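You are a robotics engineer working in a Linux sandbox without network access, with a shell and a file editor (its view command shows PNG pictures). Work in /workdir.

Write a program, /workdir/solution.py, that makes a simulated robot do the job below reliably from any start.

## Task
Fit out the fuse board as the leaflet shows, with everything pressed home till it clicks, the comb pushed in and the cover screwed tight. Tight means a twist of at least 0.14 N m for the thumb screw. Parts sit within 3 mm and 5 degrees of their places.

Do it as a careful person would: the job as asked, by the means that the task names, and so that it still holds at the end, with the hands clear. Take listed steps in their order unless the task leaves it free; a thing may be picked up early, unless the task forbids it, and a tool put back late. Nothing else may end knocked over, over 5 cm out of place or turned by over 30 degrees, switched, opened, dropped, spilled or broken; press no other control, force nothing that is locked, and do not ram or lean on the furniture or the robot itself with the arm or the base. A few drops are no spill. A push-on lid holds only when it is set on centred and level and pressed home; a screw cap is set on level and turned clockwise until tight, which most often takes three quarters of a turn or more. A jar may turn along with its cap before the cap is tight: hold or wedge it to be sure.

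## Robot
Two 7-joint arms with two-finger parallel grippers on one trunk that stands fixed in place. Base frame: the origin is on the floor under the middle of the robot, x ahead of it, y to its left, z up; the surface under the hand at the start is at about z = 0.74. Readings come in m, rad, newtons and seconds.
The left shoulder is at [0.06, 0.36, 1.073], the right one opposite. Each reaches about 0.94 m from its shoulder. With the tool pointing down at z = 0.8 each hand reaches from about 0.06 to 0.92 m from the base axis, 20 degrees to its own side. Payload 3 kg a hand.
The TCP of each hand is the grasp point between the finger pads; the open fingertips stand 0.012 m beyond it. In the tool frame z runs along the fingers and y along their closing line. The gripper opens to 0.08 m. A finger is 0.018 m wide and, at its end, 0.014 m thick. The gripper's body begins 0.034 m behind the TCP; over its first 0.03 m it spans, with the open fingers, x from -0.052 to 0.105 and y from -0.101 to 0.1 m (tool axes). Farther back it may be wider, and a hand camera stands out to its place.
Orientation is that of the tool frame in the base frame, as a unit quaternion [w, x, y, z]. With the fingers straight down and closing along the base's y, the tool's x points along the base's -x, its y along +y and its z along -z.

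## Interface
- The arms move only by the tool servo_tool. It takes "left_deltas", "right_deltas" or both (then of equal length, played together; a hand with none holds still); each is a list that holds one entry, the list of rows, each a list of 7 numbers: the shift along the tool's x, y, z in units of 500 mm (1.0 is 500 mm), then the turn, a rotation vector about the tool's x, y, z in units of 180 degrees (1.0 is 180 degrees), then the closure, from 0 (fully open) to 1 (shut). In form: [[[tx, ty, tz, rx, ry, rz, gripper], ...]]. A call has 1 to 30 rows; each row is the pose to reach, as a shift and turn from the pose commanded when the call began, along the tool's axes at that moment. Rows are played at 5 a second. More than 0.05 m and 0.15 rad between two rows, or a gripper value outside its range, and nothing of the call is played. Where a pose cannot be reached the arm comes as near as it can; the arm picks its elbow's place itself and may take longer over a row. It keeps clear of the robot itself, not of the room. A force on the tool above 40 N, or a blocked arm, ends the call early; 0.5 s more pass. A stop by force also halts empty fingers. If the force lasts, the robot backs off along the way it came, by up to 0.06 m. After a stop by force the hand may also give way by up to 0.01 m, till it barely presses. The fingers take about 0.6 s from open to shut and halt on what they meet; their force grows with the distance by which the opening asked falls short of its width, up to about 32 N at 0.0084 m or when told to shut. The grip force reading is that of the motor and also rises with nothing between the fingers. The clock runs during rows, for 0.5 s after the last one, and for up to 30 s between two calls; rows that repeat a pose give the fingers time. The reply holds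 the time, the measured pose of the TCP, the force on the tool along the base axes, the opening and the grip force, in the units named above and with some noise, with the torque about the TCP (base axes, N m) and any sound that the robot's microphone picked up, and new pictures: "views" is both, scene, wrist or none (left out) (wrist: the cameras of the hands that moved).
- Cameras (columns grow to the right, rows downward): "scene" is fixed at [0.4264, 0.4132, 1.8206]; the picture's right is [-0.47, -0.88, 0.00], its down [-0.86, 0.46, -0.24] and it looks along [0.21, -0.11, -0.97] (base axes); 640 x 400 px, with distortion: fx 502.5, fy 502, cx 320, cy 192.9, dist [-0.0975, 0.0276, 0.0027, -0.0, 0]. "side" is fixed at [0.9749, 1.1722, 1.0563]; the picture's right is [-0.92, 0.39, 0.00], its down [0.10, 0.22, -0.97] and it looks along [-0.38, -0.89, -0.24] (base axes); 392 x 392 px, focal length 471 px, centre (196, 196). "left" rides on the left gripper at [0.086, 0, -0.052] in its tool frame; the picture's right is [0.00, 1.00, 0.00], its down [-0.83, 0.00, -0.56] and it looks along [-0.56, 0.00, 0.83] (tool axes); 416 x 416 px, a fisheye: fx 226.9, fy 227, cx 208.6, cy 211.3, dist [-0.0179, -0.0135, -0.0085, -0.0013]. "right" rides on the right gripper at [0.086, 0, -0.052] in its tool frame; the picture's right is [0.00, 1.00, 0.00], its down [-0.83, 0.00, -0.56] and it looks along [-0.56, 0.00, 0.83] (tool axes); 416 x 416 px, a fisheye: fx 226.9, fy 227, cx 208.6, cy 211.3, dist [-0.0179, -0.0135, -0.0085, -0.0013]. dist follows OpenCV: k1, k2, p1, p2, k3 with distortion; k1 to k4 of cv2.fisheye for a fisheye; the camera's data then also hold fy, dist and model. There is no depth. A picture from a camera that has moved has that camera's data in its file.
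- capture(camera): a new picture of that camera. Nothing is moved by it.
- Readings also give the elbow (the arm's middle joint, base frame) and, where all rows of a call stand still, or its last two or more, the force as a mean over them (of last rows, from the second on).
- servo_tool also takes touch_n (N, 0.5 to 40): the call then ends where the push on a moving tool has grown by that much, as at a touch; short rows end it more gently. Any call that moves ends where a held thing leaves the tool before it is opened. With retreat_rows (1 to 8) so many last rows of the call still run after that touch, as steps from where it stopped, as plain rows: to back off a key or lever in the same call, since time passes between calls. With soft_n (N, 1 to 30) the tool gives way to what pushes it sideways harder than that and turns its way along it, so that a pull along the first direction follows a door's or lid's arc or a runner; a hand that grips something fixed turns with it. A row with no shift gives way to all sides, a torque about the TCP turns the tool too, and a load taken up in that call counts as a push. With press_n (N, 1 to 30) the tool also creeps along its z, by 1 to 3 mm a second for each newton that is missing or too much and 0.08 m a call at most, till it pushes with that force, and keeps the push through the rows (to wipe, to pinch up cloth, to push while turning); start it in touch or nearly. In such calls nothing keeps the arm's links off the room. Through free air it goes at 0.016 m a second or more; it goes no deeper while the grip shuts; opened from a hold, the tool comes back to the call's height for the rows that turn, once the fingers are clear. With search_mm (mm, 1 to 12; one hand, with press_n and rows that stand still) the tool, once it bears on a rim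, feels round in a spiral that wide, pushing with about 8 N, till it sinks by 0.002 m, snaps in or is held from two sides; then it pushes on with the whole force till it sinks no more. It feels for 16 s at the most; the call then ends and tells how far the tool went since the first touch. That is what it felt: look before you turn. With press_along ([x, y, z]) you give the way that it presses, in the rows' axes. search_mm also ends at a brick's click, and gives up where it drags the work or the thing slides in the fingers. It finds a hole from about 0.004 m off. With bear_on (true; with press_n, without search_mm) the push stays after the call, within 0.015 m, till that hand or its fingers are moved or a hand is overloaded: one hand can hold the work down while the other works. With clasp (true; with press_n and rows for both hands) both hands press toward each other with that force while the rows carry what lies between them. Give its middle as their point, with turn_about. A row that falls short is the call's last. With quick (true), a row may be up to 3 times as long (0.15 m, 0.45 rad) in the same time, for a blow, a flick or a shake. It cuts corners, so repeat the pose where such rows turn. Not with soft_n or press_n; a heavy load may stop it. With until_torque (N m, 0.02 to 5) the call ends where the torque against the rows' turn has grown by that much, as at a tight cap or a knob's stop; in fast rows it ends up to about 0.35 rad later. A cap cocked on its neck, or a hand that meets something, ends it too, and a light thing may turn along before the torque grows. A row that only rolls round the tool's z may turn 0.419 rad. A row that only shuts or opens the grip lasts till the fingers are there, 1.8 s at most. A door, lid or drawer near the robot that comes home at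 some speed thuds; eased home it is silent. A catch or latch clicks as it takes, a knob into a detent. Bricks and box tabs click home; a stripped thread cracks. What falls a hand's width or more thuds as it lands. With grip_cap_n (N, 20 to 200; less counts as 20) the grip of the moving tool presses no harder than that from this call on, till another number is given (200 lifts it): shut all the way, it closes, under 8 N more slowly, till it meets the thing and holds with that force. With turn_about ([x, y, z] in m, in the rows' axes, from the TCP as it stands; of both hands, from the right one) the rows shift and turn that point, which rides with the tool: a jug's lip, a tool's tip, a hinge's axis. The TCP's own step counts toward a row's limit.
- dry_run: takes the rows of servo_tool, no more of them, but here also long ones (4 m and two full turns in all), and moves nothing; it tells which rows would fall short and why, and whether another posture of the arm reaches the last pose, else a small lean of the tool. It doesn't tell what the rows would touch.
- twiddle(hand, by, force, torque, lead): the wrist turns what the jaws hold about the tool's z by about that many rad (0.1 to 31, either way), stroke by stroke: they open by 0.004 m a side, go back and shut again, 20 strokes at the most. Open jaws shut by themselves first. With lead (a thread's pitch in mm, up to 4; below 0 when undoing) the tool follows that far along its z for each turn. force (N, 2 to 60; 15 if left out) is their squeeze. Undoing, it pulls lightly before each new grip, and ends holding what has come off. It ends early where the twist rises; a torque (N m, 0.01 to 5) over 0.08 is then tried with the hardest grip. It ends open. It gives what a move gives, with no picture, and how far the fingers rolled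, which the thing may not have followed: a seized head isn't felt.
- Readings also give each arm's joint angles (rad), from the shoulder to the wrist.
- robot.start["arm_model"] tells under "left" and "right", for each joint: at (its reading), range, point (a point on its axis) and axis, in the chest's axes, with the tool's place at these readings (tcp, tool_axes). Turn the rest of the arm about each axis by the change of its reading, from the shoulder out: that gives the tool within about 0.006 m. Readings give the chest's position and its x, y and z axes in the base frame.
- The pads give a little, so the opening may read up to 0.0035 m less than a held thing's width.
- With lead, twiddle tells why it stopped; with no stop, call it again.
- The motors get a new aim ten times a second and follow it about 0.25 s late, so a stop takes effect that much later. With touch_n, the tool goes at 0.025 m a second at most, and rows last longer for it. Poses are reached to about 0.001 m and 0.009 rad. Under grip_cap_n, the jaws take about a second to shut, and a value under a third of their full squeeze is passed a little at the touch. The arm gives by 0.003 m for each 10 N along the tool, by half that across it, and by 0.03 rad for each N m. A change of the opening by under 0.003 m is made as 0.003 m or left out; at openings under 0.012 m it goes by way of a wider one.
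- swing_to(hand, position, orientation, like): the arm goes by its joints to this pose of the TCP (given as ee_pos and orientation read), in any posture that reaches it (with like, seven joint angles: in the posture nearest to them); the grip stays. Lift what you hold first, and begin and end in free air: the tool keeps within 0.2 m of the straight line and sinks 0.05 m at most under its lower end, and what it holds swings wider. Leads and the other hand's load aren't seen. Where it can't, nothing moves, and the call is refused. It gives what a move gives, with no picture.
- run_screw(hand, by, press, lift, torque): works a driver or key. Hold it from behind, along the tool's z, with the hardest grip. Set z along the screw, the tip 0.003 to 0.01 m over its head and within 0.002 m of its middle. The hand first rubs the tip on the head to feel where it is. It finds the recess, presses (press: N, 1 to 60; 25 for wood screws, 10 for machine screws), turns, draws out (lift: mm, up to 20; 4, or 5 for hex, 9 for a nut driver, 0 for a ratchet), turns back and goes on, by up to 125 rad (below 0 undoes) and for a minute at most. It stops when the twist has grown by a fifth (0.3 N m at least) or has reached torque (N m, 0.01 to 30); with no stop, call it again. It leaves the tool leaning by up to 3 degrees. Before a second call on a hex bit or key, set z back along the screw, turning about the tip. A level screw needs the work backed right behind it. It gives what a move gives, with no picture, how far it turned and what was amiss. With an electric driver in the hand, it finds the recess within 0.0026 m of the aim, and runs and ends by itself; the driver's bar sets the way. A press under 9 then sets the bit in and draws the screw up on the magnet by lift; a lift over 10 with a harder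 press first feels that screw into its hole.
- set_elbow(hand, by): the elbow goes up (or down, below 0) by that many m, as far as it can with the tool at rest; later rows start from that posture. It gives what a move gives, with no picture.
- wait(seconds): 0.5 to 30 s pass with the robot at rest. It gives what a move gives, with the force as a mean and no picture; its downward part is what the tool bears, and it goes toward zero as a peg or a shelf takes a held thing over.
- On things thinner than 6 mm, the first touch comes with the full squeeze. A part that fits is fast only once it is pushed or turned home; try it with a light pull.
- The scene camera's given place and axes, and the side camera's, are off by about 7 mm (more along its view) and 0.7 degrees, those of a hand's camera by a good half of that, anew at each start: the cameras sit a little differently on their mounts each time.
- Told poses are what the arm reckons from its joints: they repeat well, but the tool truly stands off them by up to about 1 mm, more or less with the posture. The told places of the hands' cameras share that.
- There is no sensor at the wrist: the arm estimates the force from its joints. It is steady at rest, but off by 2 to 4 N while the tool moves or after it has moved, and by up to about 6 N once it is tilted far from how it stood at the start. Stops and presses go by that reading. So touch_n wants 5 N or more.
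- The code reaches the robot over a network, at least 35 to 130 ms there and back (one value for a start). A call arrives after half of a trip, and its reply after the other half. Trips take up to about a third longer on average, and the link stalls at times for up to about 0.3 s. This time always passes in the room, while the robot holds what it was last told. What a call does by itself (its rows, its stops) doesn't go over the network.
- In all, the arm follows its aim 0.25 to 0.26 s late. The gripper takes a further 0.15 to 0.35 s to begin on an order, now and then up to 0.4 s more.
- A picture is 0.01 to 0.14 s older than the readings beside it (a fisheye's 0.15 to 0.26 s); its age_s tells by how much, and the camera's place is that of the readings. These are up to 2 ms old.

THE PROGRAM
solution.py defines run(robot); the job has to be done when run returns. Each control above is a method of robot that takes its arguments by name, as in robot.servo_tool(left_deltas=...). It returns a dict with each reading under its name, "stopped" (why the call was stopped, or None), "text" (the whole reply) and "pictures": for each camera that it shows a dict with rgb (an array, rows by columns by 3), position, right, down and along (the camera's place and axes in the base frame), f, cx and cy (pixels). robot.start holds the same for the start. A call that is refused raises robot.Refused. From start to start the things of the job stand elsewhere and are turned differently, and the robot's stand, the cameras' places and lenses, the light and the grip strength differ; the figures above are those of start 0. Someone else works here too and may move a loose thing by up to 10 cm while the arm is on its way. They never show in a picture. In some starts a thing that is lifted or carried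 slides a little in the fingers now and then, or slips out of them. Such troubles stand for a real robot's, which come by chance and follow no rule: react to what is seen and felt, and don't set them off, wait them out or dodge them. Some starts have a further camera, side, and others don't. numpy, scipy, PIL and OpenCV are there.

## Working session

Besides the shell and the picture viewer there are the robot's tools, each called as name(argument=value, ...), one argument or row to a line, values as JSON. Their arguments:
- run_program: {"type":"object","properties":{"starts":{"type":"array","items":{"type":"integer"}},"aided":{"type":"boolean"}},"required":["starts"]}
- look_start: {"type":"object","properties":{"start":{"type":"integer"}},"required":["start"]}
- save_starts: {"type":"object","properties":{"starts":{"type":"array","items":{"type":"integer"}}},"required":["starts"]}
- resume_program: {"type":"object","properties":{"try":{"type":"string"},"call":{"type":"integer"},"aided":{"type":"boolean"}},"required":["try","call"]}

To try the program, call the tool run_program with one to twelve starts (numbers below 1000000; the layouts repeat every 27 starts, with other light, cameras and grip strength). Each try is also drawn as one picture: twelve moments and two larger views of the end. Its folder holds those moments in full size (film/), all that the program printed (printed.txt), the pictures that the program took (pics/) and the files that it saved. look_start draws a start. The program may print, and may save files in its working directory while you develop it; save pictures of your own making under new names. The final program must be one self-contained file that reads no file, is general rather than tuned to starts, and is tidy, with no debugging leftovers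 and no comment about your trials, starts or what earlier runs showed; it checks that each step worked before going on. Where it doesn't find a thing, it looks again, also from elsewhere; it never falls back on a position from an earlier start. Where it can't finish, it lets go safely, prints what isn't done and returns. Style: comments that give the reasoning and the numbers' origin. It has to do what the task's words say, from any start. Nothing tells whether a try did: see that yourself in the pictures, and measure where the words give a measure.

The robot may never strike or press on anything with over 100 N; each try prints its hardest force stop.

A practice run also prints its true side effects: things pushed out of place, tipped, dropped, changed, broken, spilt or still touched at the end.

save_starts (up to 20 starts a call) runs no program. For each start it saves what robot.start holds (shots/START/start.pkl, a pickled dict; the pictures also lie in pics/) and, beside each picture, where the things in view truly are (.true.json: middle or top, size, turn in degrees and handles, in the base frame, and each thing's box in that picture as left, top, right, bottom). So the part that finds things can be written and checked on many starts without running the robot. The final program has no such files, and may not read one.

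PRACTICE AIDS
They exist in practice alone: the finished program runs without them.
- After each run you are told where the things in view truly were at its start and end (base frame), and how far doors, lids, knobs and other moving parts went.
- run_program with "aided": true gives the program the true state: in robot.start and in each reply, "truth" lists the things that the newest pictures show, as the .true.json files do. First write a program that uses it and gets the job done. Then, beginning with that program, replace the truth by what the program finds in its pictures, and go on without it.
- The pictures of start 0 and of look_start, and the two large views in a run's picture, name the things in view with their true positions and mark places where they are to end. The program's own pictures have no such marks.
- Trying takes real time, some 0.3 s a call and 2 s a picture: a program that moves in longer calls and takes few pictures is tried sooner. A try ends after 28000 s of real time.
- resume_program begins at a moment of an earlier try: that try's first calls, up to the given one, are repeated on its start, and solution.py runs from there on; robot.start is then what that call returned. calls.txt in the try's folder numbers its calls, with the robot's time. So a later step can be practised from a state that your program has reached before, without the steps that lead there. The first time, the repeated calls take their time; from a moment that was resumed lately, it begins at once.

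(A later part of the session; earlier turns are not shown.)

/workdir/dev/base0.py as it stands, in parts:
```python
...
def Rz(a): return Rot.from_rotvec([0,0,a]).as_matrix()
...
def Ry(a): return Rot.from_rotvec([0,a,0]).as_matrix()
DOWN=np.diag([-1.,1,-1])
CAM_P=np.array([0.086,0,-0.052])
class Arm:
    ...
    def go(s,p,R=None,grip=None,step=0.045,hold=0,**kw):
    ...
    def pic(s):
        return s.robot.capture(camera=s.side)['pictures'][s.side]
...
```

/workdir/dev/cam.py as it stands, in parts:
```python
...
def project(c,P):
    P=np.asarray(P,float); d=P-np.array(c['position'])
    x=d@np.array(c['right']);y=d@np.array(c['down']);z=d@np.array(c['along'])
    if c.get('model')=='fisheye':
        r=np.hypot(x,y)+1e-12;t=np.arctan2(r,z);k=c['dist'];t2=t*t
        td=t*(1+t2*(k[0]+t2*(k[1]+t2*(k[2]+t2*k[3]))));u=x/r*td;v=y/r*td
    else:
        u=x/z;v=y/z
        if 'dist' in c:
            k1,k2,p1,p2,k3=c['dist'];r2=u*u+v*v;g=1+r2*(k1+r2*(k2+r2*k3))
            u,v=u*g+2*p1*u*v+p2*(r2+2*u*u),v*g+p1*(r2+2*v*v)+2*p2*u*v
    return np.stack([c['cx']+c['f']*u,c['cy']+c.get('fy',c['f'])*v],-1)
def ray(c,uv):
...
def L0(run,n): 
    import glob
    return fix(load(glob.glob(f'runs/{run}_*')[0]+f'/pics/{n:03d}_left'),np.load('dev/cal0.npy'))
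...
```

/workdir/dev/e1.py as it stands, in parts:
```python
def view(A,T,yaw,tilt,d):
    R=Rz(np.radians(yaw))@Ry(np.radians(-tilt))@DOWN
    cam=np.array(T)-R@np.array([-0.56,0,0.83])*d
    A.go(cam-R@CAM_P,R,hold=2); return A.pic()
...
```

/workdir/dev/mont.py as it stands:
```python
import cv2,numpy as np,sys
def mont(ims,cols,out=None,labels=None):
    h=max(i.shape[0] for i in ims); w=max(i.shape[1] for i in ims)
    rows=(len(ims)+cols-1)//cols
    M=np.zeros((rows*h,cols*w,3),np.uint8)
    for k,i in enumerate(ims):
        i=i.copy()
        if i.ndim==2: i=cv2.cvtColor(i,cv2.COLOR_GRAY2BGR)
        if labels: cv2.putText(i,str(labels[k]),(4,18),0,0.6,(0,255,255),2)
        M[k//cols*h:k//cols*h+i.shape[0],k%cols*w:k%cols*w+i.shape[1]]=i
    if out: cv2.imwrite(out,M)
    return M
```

View /tmp/a.png

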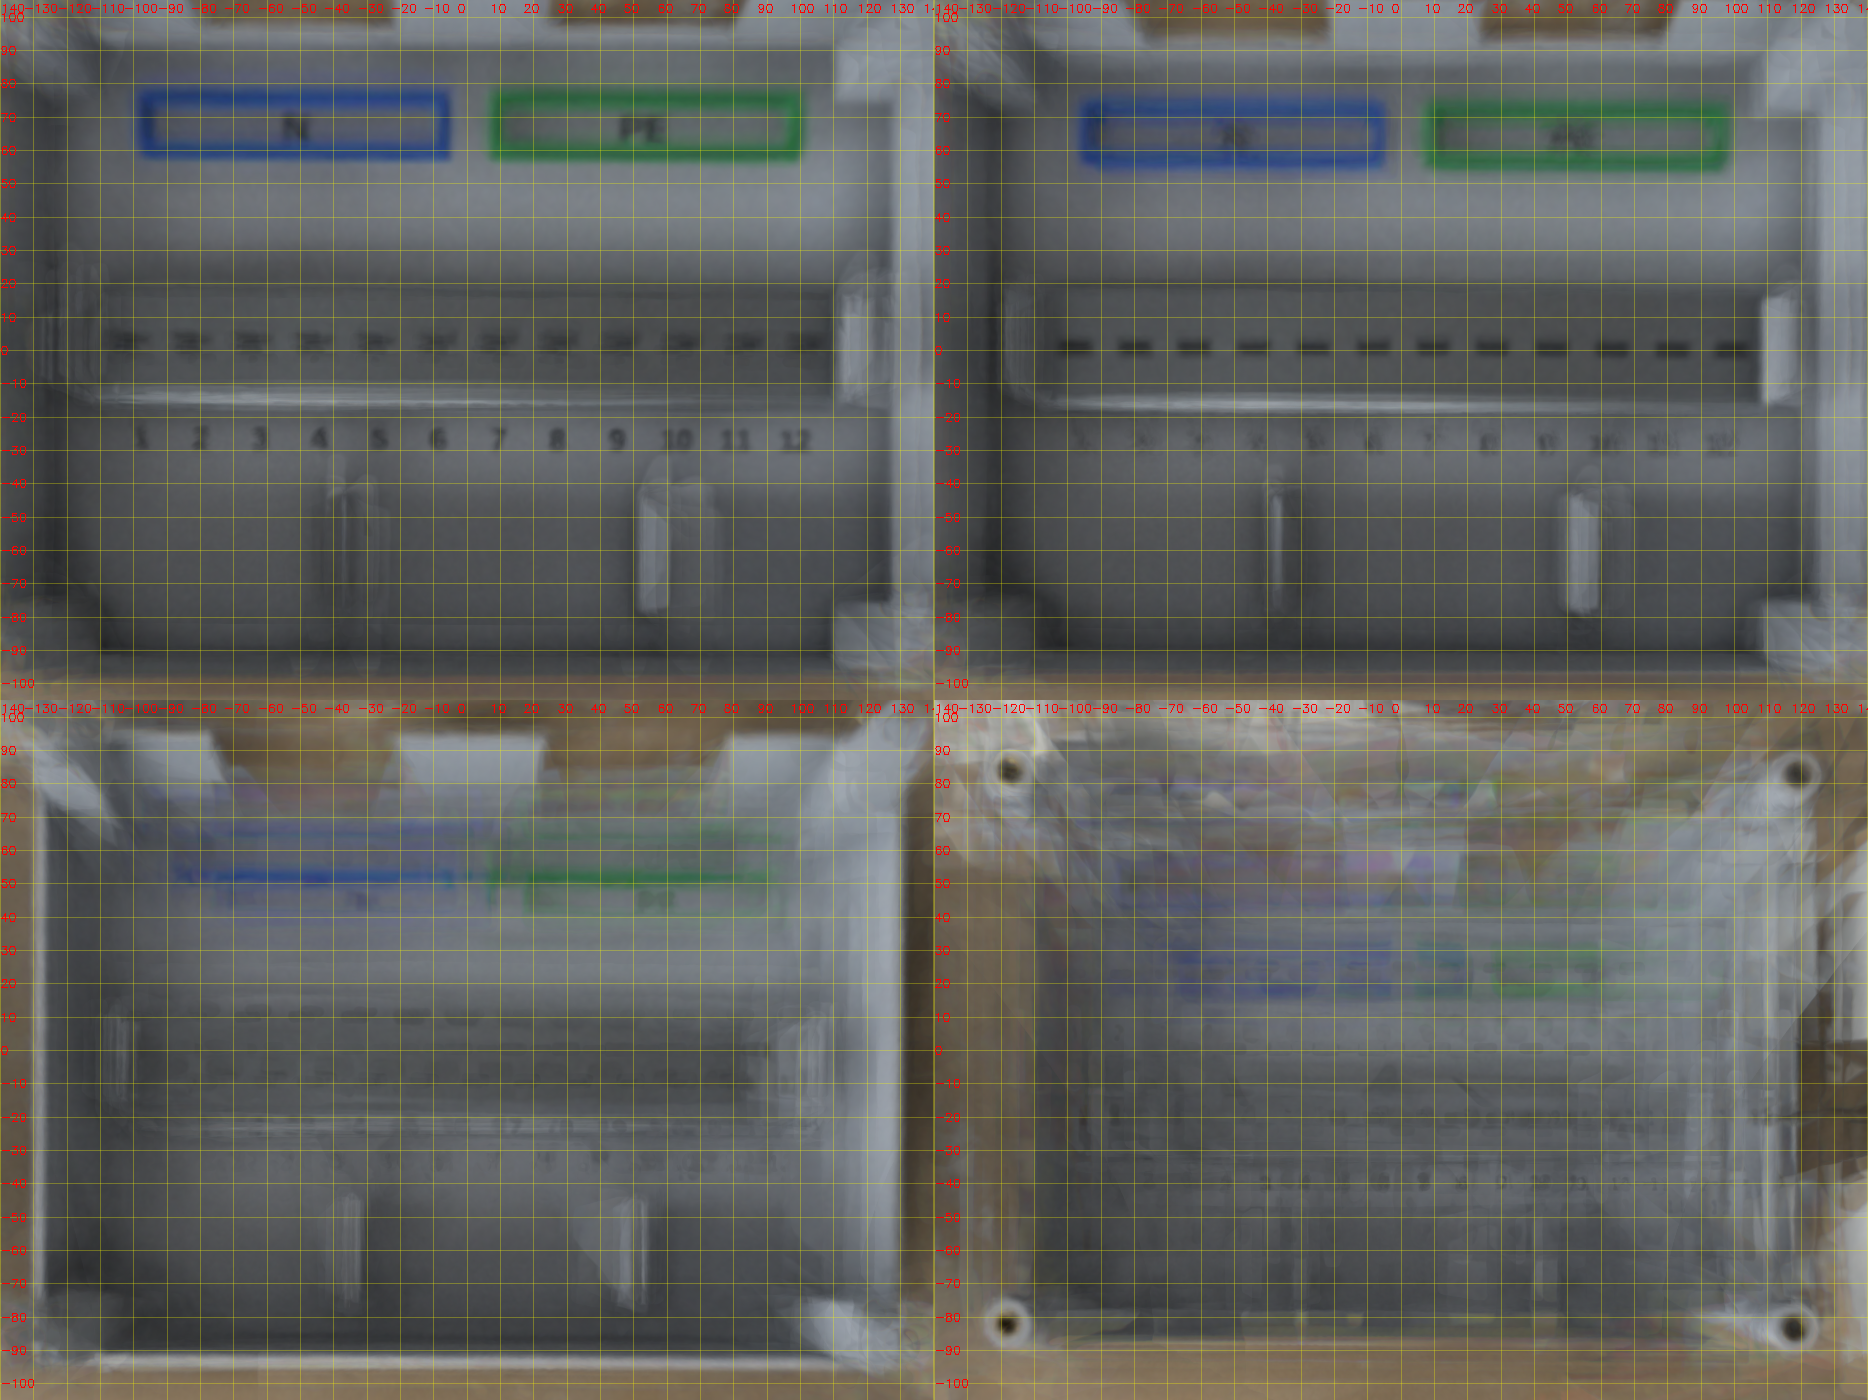

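```bash
cd /workdir; mkdir -p src; cat > src/10_geometry.py <<'E'
import cv2
import numpy as np
from scipy.spatial.transform import Rotation

MM = 1e-3
DEG = np.pi / 180
UP = np.array([0.0, 0.0, 1.0])


# --------------------------------------------------------------------------------------
# Poses: 4 x 4 matrices, in metres.
# --------------------------------------------------------------------------------------

def pose(position=(0, 0, 0), turn=(0, 0, 0)):
    """A pose from a position and a rotation vector or matrix."""
    T = np.eye(4)
    T[:3, :3] = turn if np.ndim(turn) == 2 else Rotation.from_rotvec(turn).as_matrix()
    T[:3, 3] = position
    return T


def shift(x=0.0, y=0.0, z=0.0):
    return pose((x, y, z))


def spin(x=0.0, y=0.0, z=0.0):
    return pose(turn=(x, y, z))


def inverse(T):
    return pose(-T[:3, :3].T @ T[:3, 3], T[:3, :3].T)


def apply(T, points):
    return np.asarray(points) @ T[:3, :3].T + T[:3, 3]


def turn_of(T):
    return Rotation.from_matrix(T[:3, :3]).as_rotvec()


def heading(T):
    return np.arctan2(T[1, 0], T[0, 0])


def wrap(angle):
    return (angle + np.pi) % (2 * np.pi) - np.pi


def apart(A, B):
    """Distance and angle between two poses."""
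    D = inverse(A) @ B
    return np.linalg.norm(D[:3, 3]), np.linalg.norm(turn_of(D))


def unit(v):
    return v / (np.linalg.norm(v, axis=-1, keepdims=True) + 1e-12)


E
cat > src/20_shapes.py <<'E'
# --------------------------------------------------------------------------------------
# Shapes: unions of painted convex solids, given in millimetres.
# --------------------------------------------------------------------------------------

# Typical RGB values of each material in ordinary light. Only their ratios are used, so a
# camera's exposure and colour cast drop out.
PAINTS = {
    "wood": (150, 122, 90), "white": (200, 200, 198), "case": (120, 123, 133),
    "steel": (88, 92, 95), "black": (38, 38, 41), "grey": (80, 83, 90),
    "blue": (35, 75, 175), "green": (40, 135, 55), "red": (175, 35, 40),
    "yellow": (220, 165, 35), "orange": (220, 95, 22), "copper": (125, 52, 18),
    "brass": (105, 82, 35), "block": (140, 95, 55),
}
PAINT = {name: i for i, name in enumerate(PAINTS)}
LOG_RGB = np.log(np.array(list(PAINTS.values())) + 10.0)
NOTHING, HIDDEN = -1, -2


def prism(outline, axis, low, high, paint, sharp=True):
    """A convex counter-clockwise outline drawn out along an axis (0, 1 or 2).

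    The outline is in the two axes that follow that axis. Without `sharp`, the outline stands
    for a round one, whose lengthwise edges only count where they form the silhouette.
    """
    a = np.asarray(outline, float) * MM
    b = np.roll(a, -1, 0)
    order = np.argsort([(axis + 1) % 3, (axis + 2) % 3, axis])

    def lift(flat, level):
        return np.c_[flat, np.full(len(flat), level)][:, order]

    side = unit(np.c_[b[:, 1] - a[:, 1], a[:, 0] - b[:, 0]])
    normals = np.r_[lift(side, 0), [-np.eye(3)[axis], np.eye(3)[axis]]]
    offsets = np.r_[(side * a).sum(1), -low * MM, high * MM]
    starts = np.r_[lift(a, low * MM), lift(a, high * MM), lift(a, low * MM)]
    ends = np.r_[lift(b, low * MM), lift(b, high * MM), lift(a, high * MM)]
    if not sharp:
        starts, ends = starts[:-len(a)], ends[:-len(a)]
    return normals, offsets, starts, ends, PAINT[paint]


def block(xs, ys, zs, paint):
    (x0, x1), (y0, y1) = sorted(xs), sorted(ys)
    return prism([(x0, y0), (x1, y0), (x1, y1), (x0, y1)], 2, zs[0], zs[1], paint)


def disc(x, y, radius, zs, paint, sides=12):
    turns = (np.arange(sides) + 0.5) * 2 * np.pi / sides
    outline = (x, y) + radius / np.cos(np.pi / sides) * np.c_[np.cos(turns), np.sin(turns)]
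    return prism(outline, 2, zs[0], zs[1], paint, sharp=False)


def span(middle, width):
    return middle - width / 2, middle + width / 2


def inlay(level):
    """Heights of a thin solid that only repaints the face at this level."""
    return level - 0.5, level + 0.01


class Shape:
    """Convex solids with points along the edges of their union. Later solids repaint."""

    def __init__(self, solids, step=3.0):
        self.normals = np.concatenate([s[0] for s in solids])
        self.offsets = np.concatenate([s[1] for s in solids])
        self.first = np.cumsum([0] + [len(s[1]) for s in solids[:-1]])
        self.paints = np.array([s[4] for s in solids])
        starts = np.concatenate([s[2] for s in solids])
        ends = np.concatenate([s[3] for s in solids])
        self.corners = starts
        self.low, self.high = starts.min(0), starts.max(0)
        self.middle = (self.low + self.high) / 2
        self.radius = np.linalg.norm(self.high - self.middle)

        lengths = np.linalg.norm(ends - starts, axis=1)
        counts = np.where(lengths < 0.8 * MM, 0, np.maximum(1, lengths // (step * MM))).astype(int)
        edge = np.repeat(np.arange(len(counts)), counts)
        share = np.concatenate([(np.arange(n) + 0.5) / n for n in counts if n])
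        points = starts[edge] + (ends - starts)[edge] * share[:, None]
        along = unit(ends - starts)[edge]
        # A true edge has air beside it, and either a crease or a change of paint.
        u = unit(np.cross(along, (0.31, 0.57, 0.76)))
        v = np.cross(along, u)
        ring = np.array([self.paint_at(points + 0.15 * MM * (np.cos(t) * u + np.sin(t) * v))
                         for t in np.arange(12) * np.pi / 6])
        air = (ring == NOTHING).sum(0)
        mixed = ring.max(0) != np.where(ring == NOTHING, 99, ring).min(0)
        keep = np.flatnonzero((air > 0) & ((abs(air - 6) > 1) | mixed))
        self.sampling = edge[keep], share[keep]
        self.points, self.along = points[keep], along[keep]

    def paint_at(self, points, margin=0.0):
        """The paint at each point (in the shape's frame), NOTHING in the air."""
        outside = points @ self.normals.T - self.offsets
        inside = np.maximum.reduceat(outside, self.first, axis=1) <= margin
        last = inside.shape[1] - 1 - inside[:, ::-1].argmax(1)
        return np.where(inside.any(1), self.paints[last], NOTHING)

    def cast(self, origin, rays):
        """Depth and paint of the first solid that each ray meets (in the shape's frame)."""
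        slope = (rays @ self.normals.T).astype(np.float32)
        slope[slope == 0] = 1e-12
        reach = (self.offsets - origin @ self.normals.T).astype(np.float32) / slope
        enter = np.maximum.reduceat(np.where(slope < 0, reach, -np.inf), self.first, axis=1)
        leave = np.minimum.reduceat(np.where(slope > 0, reach, np.inf), self.first, axis=1)
        enter[(enter > leave) | (enter < 0)] = np.inf
        depth = enter.min(1)
        return depth, np.where(np.isfinite(depth), self.paints[enter.argmin(1)], NOTHING)


def cast(things, origin, rays):
    """Depth, paint and index of the nearest of several (shape, pose) along each ray."""
    depth = np.full(len(rays), np.inf)
    paint = np.full(len(rays), NOTHING)
    owner = np.full(len(rays), -1)
    for i, (shape, T) in enumerate(things):
        start, local = apply(inverse(T), origin), rays @ T[:3, :3]
        to_middle = shape.middle - start
        near = np.flatnonzero(to_middle @ to_middle - (local @ to_middle) ** 2 < shape.radius ** 2)
        if len(near):
            d, p = shape.cast(start, local[near])
            wins = d < depth[near]
            near = near[wins]
            depth[near], paint[near], owner[near] = d[wins], p[wins], i
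    return depth, paint, owner


E
cat > dev/fitlib.py <<'E'
import sys,glob,json
for _f in ('10_geometry','20_shapes'): exec(open(f'/workdir/src/{_f}.py').read())
sys.path.insert(0,'/workdir/dev')
from mont import mont
import cam as camlib
class View:
    def __init__(s,c):
        s.c=c; s.rgb=c['bgr'][...,::-1].astype(np.float32)
        u,_,v=np.linalg.svd(np.array([c['right'],c['down'],c['along']]).T); s.T=pose(c['position'],u@v)
        s.c0=dict(c,position=np.zeros(3),right=np.eye(3)[0],down=np.eye(3)[1],along=np.eye(3)[2])
        yy,xx=np.mgrid[:416,:416]
        s.mask=(np.hypot(xx-208,yy-211)<205)&(yy<345-0.0011*(xx-208)**2)&~((yy>258)&((abs(xx-105)<45)|(abs(xx-320)<45)))&~((yy>290)&(abs(xx-210)>90))&(xx>4)&(xx<411)&(yy>4)
    def pix(s,P): return camlib.project(s.c0,P)
    def rays(s,uv): return camlib.ray(s.c0,uv)
def measure(view,shape,T,Tc,reach,others=()):
    M=inverse(Tc)@T; P=apply(M,shape.points); uv=view.pix(P)
    t=view.pix(P+shape.along@M[:3,:3].T*1e-4)-uv; tl=np.linalg.norm(t,axis=1)
    d=np.linalg.norm(P,axis=1)
    ij=np.clip(np.round(uv).astype(int),0,415)
    idx=np.flatnonzero(view.mask[ij[:,1],ij[:,0]]&(P[:,2]>0)&(tl>0.3*227*1e-4/d))
    uv,t,d,P=uv[idx],unit(t[idx]),d[idx],P[idx]; n=t[:,::-1]*(1,-1)
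    things=[(shape,M)]+[(s,inverse(Tc)@X) for s,X in others]
    k=len(idx)
    dep,pa,ow=cast(things,np.zeros(3),np.r_[unit(P),view.rays(uv-n*0.7),view.rays(uv+n*0.7)])
    ok=dep[:k]>d-0.5e-3
    pa=np.where(pa==NOTHING,0,pa); a,b=pa[k:2*k],pa[2*k:]
    idx,uv,t,n,a,b=[x[ok] for x in (idx,uv,t,n,a,b)]
    if not len(idx): return None
    s=np.arange(-reach-1,reach+1.01,0.5)
    g=(uv[:,None,None]+s[None,:,None,None]*n[:,None,None]+np.array([-1.2,0,1.2])[None,None,:,None]*t[:,None,None]).astype(np.float32)
    pr=cv2.remap(view.rgb,g.reshape(len(idx),-1,2),None,cv2.INTER_CUBIC).reshape(len(idx),len(s),3,3).mean(2)
    gr=(pr[:,2:]-pr[:,:-2])/(pr.mean(1,keepdims=True)+10); s=s[1:-1]
    e=LOG_RGB[b]-LOG_RGB[a]; lum=e.mean(1,keepdims=True); e=e-lum+np.sign(lum)*np.maximum(abs(lum)-0.3,0)*0.8
    signed=np.linalg.norm(e,axis=1)>0.12
    r=np.where(signed[:,None],np.einsum('nsc,nc->ns',gr,unit(e)),np.linalg.norm(gr,axis=2))
    pk=(r[:,1:-1]>=r[:,:-2])&(r[:,1:-1]>r[:,2:])
    j=(np.where(pk,r[:,1:-1],0)*np.exp(-(s[1:-1]/reach)**2)).argmax(1)+1; ar=np.arange(len(idx))
    r0,r1,r2=r[ar,j-1],r[ar,j],r[ar,j+1]
    off=s[j]+0.25*np.clip((r2-r0)/(2*r1-r0-r2+1e-9),-1,1)
    w=np.clip((r1-0.025)/0.12,0,1)*pk[ar,j-1]*np.where(signed,1,0.6)
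    return idx,uv+n*off[:,None],n,w
def pts_like(solids,shape):
    st=np.concatenate([s[2] for s in solids]);en=np.concatenate([s[3] for s in solids]);e,sh=shape.sampling
    return st[e]+(en-st)[e]*sh[:,None]
def fitshape(fn,prm,free,views,T,dof=(0,1,5),reaches=(4,3,2,2,1.5,1.5),step=2.0,pv=(3e-4,1.5e-3),others=(),sig=2.0):
    """fits shape parameters, the pose and a small offset of each view"""
    prm=dict(prm);p0=dict(prm);cams=[v.T.copy() for v in views];vx=np.zeros((len(views),6))
    for it,reach in enumerate(reaches):
        shape=Shape(fn(**prm),step)
        dP=[(pts_like(fn(**{**prm,k:prm[k]+0.01}),shape)-shape.points)/0.01 for k in free] if it>=1 else [shape.points*0 for k in free]
        ng=len(free)+len(dof);N=ng+6*len(views);H=np.zeros((N,N));g=np.zeros(N);rr=[]
        for i,v in enumerate(views):
            Tc=v.T@pose(vx[i,:3],vx[i,3:]);cams[i]=Tc
            m=measure(v,shape,T,Tc,reach,others)
            if m is None: continue
            idx,obs,n,w=m;P=shape.points[idx]
            f=lambda P,T,Tc:((v.pix(apply(inverse(Tc)@T,P))-obs)*n).sum(1)
            r=f(P,T,Tc);J=np.zeros((len(r),N))
            for k in range(len(free)): J[:,k]=(f(P+dP[k][idx]*.01,T,Tc)-r)/.01
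            E=np.eye(6)*1e-5
            for k,d in enumerate(dof): J[:,len(free)+k]=(f(P,T@pose(E[d,:3],E[d,3:]),Tc)-r)/1e-5
            for d in range(6): J[:,ng+6*i+d]=(f(P,T,Tc@pose(E[d,:3],E[d,3:]))-r)/1e-5
            w=w/(1+(r/(reach*.3))**2)/0.8**2
            H+=J.T@(J*w[:,None]);g+=J.T@(w*r);rr.append(r[w>.2])
        for k,nm in enumerate(free): H[k,k]+=1/sig**2;g[k]+=(prm[nm]-p0[nm])/sig**2
        pw=np.tile(np.repeat(1/np.array(pv)**2,3),len(views));H[ng:,ng:]+=np.diag(pw);g[ng:]+=pw*vx.ravel()
        x=-np.linalg.solve(H,g)
        for k,nm in enumerate(free): prm[nm]+=x[k]
        d=np.zeros(6);d[list(dof)]=x[len(free):ng];T=T@pose(d[:3],d[3:]);vx+=x[ng:].reshape(-1,6)
    sd=np.sqrt(np.diag(np.linalg.inv(H)))
    print(', '.join(f'{k}={prm[k]:.2f}({sd[i]:.2f})' for i,k in enumerate(free)))
    print('pose',np.round(T[:3,3],4),round(heading(T)/DEG,2),'rms',np.concatenate(rr).std().round(3),'view offs',np.round(abs(vx).mean(0)*1e3,2))
    return prm,T,cams
def overlay(view,shape,T,Tc,size=600,pad=1.15,others=()):
    M=inverse(Tc)@T;uv=view.pix(apply(M,shape.corners));c=(uv.min(0)+uv.max(0))/2;h=min(max(np.ptp(uv,axis=0))/2*pad,208)
    k=size/2/h;A=np.array([[-k,0,size/2+k*c[0]],[0,-k,size/2+k*c[1]]])
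    im=cv2.warpAffine(view.c['bgr'],A,(size,size),flags=cv2.INTER_CUBIC)
    m=measure(view,shape,T,Tc,2,others)
    if m is not None:
        for p,w in zip(view.pix(apply(M,shape.points[m[0]])),m[3]):
            q=A@[*p,1];cv2.circle(im,(int(q[0]*8),int(q[1]*8)),8,(0,255,0) if w>.2 else (255,0,255),-1,cv2.LINE_AA,3)
    return im
def V(run,*ns): return [View(camlib.L0(run,n)) for n in ns]
E
cat > dev/f1.py <<'E'
exec(open('dev/fitlib.py').read())
def box(X=130,Y=95,wall=3,floor=4,H=33,n0=22,n1=78,nz=8,px=118,py=83,pw=15,pz=52,pr=6.5,ptop=62,hr=3.5,sx=52,sy=66,sl=93,sw=20,st=3,sz=8,ry=17.5,rz=11.5,pitch=18,slw=9,slh=4,ex0=108,ex1=112,ey=17,ez=24,r0=-37,r1=53,rw=3,ry0=-78,ry1=-43,ribz=21):
    S=[block((-X,X),(-Y,Y),(0,floor),'case'),block((-X,X),(-Y,-Y+wall),(0,H),'case'),block((-X,X),(Y-wall,Y),(0,nz),'case'),block((-n0,n0),(Y-wall,Y),(0,H),'case')]
    for s in(-1,1):
        S+=[block((s*X,s*(X-wall)),(-Y,Y),(0,H),'case'),block((s*n1,s*X),(Y-wall,Y),(0,H),'case'),block((s*ex0,s*ex1),(-ey,ey),(0.1,ez),'case')]
        for t in(-1,1):
            S+=[block(span(s*px,pw),span(t*py,pw),(.1,pz),'case'),disc(s*px,t*py,pr,(1,ptop),'case'),disc(s*px,t*py,hr,inlay(ptop),'black',8)]
        c='blue' if s<0 else 'green'
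        for t in(-1,1):
            S+=[block(span(s*sx,sl),(sy+t*sw/2,sy+t*(sw/2-st)),(1,sz),c),block((s*sx+t*sl/2,s*sx+t*(sl/2-st)),span(sy,sw),(1,sz),c)]
    S+=[block((-ex0,ex0),(-ry,ry),(1,rz),'steel')]
    S+=[block(span((k-5.5)*pitch,slw),span(0,slh),inlay(rz),'black') for k in range(12)]
    S+=[block(span(r,rw),(ry0,ry1),(1,ribz),'case') for r in(r0,r1)]
    return S
import inspect
def defaults(f): return {k:v.default for k,v in inspect.signature(f).parameters.items()}
if __name__=='__main__':
    views=V('006',4,6,8,11,13,15,18,20,22,25,27)+V('004',8,10,12,14)
    p=defaults(box)
    p,T,cams=fitshape(box,p,[k for k in p if k not in('X','Y')],views,pose((.682,.244,.74),(0,0,-140.2*DEG)),dof=(0,1,2,5),reaches=(3,3,3,2,2,2,1.5,1.5),step=3)
    sh=Shape(box(**p),3)
    mont([overlay(views[i],sh,T,cams[i],950,1.02) for i in (4,6,12,14)],2,'/tmp/a.png')
E
time python3 dev/f1.py
```

```text
wall=3.01(0.04), floor=4.00(2.00), H=32.74(0.21), n0=22.30(0.10), n1=77.69(0.12), nz=7.91(0.24), px=118.09(0.05), py=83.02(0.05), pw=16.47(0.06), pz=53.26(0.24), pr=7.11(0.08), ptop=61.16(0.23), hr=3.19(0.07), sx=52.14(0.05), sy=66.17(0.04), sl=92.76(0.11), sw=20.21(0.06), st=4.46(0.04), sz=5.87(0.21), ry=17.90(0.04), rz=10.17(0.20), pitch=17.84(0.02), slw=9.81(0.10), slh=4.70(0.06), ex0=107.44(0.07), ex1=112.17(0.10), ey=14.92(0.10), ez=22.35(0.25), r0=-35.82(0.07), r1=53.30(0.08), rw=4.19(0.09), ry0=-78.04(0.13), ry1=-43.26(0.12), ribz=24.57(0.25)
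pose [0.6818 0.2437 0.741 ] -140.28 rms 0.347 view offs [0.09 0.14 0.16 0.96 1.03 1.1 ]
real	0m6.810s
user	0m12.083s
sys	0m0.294s
```

View /tmp/a.png

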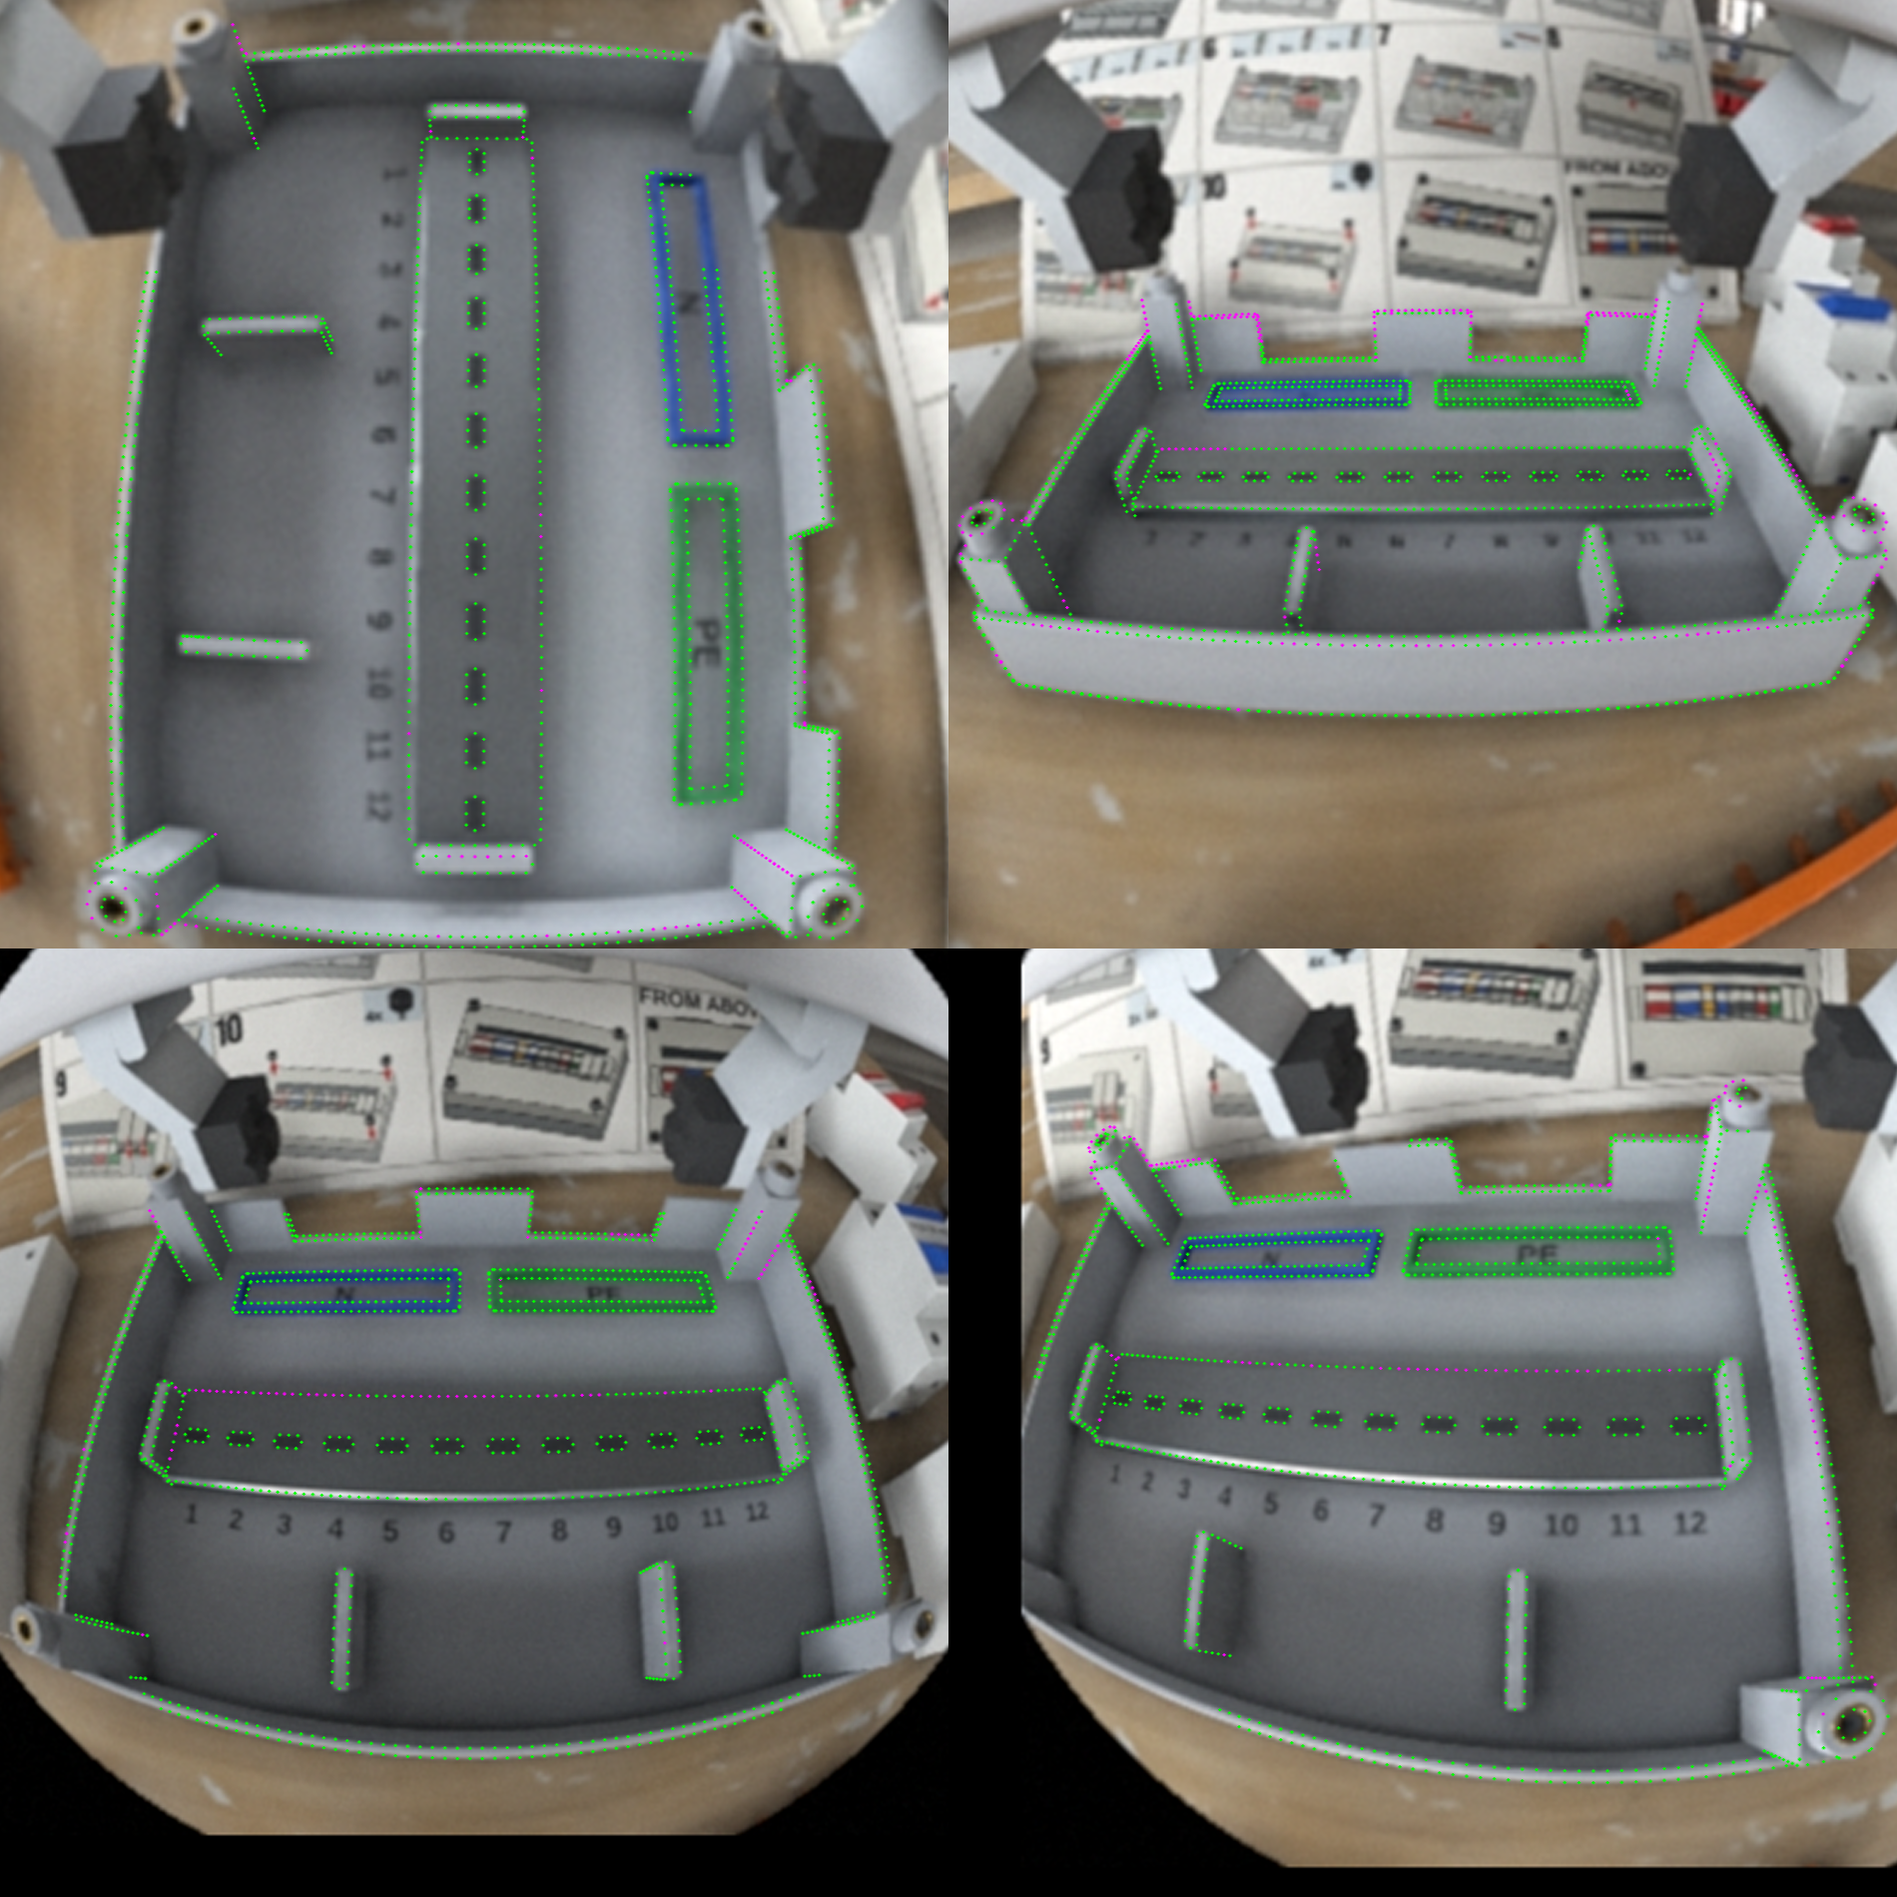

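```bash
cd /workdir; cat > dev/f2.py <<'E'
exec(open('dev/f1.py').read().split("if __name__")[0])
def comb(L=124,y0=-10,y1=-2,H=16,ty=10,tw=3,tz0=7,tz1=10,pitch=17.8):
    return [block(span(0,L),(y0,y1),(0,H),'orange')]+[block(span(k*pitch,tw),(y0+1,ty),(tz0,tz1),'copper') for k in range(-3,4)]
def plate(L=64,W=11,H=26,gl=55,gw=4):
    return [block(span(0,gl),span(0,gw+1),(0,H),'black')]+[block(span(0,L),(s*gw/2,s*W/2),(0,H),'black') for s in(-1,1)]
def plug(W=17.4,L=44,H=17,fl=52,f0=5,f1=7,bl=44,bw=17):
    return [block(span(0,W),span(0,L),(f0+.1,H),'white'),block(span(0,W),span(0,fl),(f0,f1),'white'),block(span(0,bw),span(0,bl),(0,f0+.1),'white')]
def bar(L=85,W=12,h=14,l2=82,w2=8,H=22):
    return [block(span(0,L),span(0,W),(0,h),'blue'),block(span(0,l2),span(0,w2),(1,H),'brass')]
def cover(X=130,Y=95,H=32,wx=107.5,wy0=-23,wy1=23,t=3,hx0=114,hx1=124,hy=22,hz=47,px=118,py=83,hr=3,sx=106,s0=34,s1=50):
    S=[block((-X,X),(-Y,wy0),(H-t,H),'white'),block((-X,X),(wy1,Y),(H-t,H),'white')]
    for s in(-1,1):
        S+=[block((s*wx,s*X),(-Y,Y),(H-t,H),'white'),block((s*X,s*(X-3)),(-Y,Y),(0,H),'white'),block((-X,X),(s*Y,s*(Y-3)),(0,H),'white'),block((s*hx0,s*hx1),(-hy,hy),(H,hz),'white')]
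        S+=[disc(s*px,u*py,hr,inlay(H),'black',8) for u in(-1,1)]
    return S+[block((-sx,sx),(s0,s1),inlay(H),'black')]
def rack(L=170,W=40,H=20,pitch=42,r=9.5,k0=22,k1=35):
    return [block(span(0,L),span(0,W),(0,H),'block')]+[disc((k-1.5)*pitch,0,r,(k0,k1),'black') for k in range(4)]
if __name__=='__main__':
    ims=[]
    for fn,views,T,fixed in [(comb,V('006',33,38,43,48,53,18,141),(.517,.317,-125),('y0',)),(plate,V('006',58,64,69,74,79),(.584,.407,-134),()),(plug,V('006',84,89,94,99,104),(.67,.487,-116),()),(bar,V('006',132,137,141,146,151),(.379,.27,-134),()),(cover,V('006',154,156,158,160,113,118,122,11),(.914,.468,-132),('X','Y'))]:
        p=defaults(fn);print(fn.__name__)
        p,T,cams=fitshape(fn,p,[k for k in p if k not in fixed],views,pose((T[0],T[1],.7402),(0,0,T[2]*DEG)),reaches=(4,4,4,3,3,2,2,2,1.5,1.5),step=1.5 if fn!=cover else 3)
        sh=Shape(fn(**p),2);ims+=[overlay(views[i],sh,T,cams[i],390) for i in range(5)]
    mont(ims,5,'/tmp/a.png')
    c=camlib.L0('006',113);c2=camlib.L0('006',118)
    for a,b in [((476-395,298),(889-790,267)),((604-395,152),(1007-790,186))]:
        print(camlib.tri([(c,415-np.array(a)/.95),(c2,415-np.array(b)/.95)]))
E
python3 dev/f2.py
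cat > dev/e1.py <<'E'
def view(A,T,yaw,tilt,d,via=0.95):
    R=Rz(np.radians(yaw))@Ry(np.radians(-tilt))@DOWN
    cam=np.array(T)-R@np.array([-0.56,0,0.83])*d
    p=cam-R@CAM_P
    if via:
        A.go([A.p[0],A.p[1],max(via,A.p[2])]); A.go([p[0],p[1],max(via,p[2])],R)
    A.go(p,R,hold=2); return A.pic()
def run(robot):
    L=Arm(robot,'left'); Rr=Arm(robot,'right')
    Rr.go([0.35,-0.5,1.05])
    for T in ([0.603,-0.042,0.79],[0.51,-0.071,0.79],[0.425,0.068,0.79]):
        for yaw,tilt,d in [(-120,0,.16),(-40,0,.16),(40,0,.15),(0,-25,.16)]:
            view(L,T,yaw,tilt,d,0)
    view(L,[0.502,0.18,0.78],-42,15,.14)
    view(L,[0.54,0.135,0.78],-140,10,.17)
    L.go(L.p+[0,0,.15]);L.go([0.5,0.5,1.0],DOWN)
    view(Rr,[0.603,-0.042,0.775],63,45,.14)
    view(Rr,[0.51,-0.071,0.775],100,45,.14)
    view(Rr,[0.51,-0.071,0.775],40,40,.14)
E
cat dev/base0.py dev/e1.py > solution.py
```

```text
comb
L=122.73(0.20), y1=-2.63(0.05), H=16.22(0.11), ty=8.78(0.10), tw=3.63(0.08), tz0=6.66(0.23), tz1=8.90(0.18), pitch=17.79(0.03)
pose [0.5178 0.316  0.7402] -125.18 rms 0.455 view offs [0.13 0.07 0.13 0.54 0.57 0.6 ]
plate
L=63.92(0.13), W=11.03(0.06), H=25.34(0.11), gl=55.08(0.28), gw=3.72(0.12)
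pose [0.5836 0.4057 0.7402] -134.25 rms 0.296 view offs [0.04 0.14 0.08 0.4  0.2  0.3 ]
plug
W=17.11(0.08), L=44.65(0.17), H=17.03(0.32), fl=52.04(0.20), f0=1.37(0.38), f1=7.01(0.39), bl=44.00(2.00), bw=15.92(0.39)
pose [0.6703 0.4864 0.7402] -116.42 rms 0.37 view offs [0.07 0.05 0.14 0.22 0.27 0.15]
bar
L=85.32(0.17), W=12.14(0.07), h=15.24(0.11), l2=80.30(0.20), w2=8.26(0.06), H=22.44(0.11)
pose [0.3796 0.2691 0.7402] -134.13 rms 0.327 view offs [0.15 0.29 0.11 1.19 0.44 0.21]
cover
H=30.70(0.08), wx=107.17(0.10), wy0=-22.44(0.06), wy1=21.66(0.07), t=0.51(0.14), hx0=113.02(0.14), hx1=124.71(0.13), hy=20.91(0.18), hz=47.03(0.20), px=118.09(0.14), py=82.98(0.14), hr=2.61(0.10), sx=106.75(0.19), s0=35.31(0.07), s1=52.50(0.08)
pose [0.9142 0.4661 0.7402] -132.07 rms 0.273 view offs [0.13 0.34 0.28 1.42 0.7  0.62]
[0.84207333 0.68799694 0.77525949]
[0.80089643 0.5677046  0.77045474]
```

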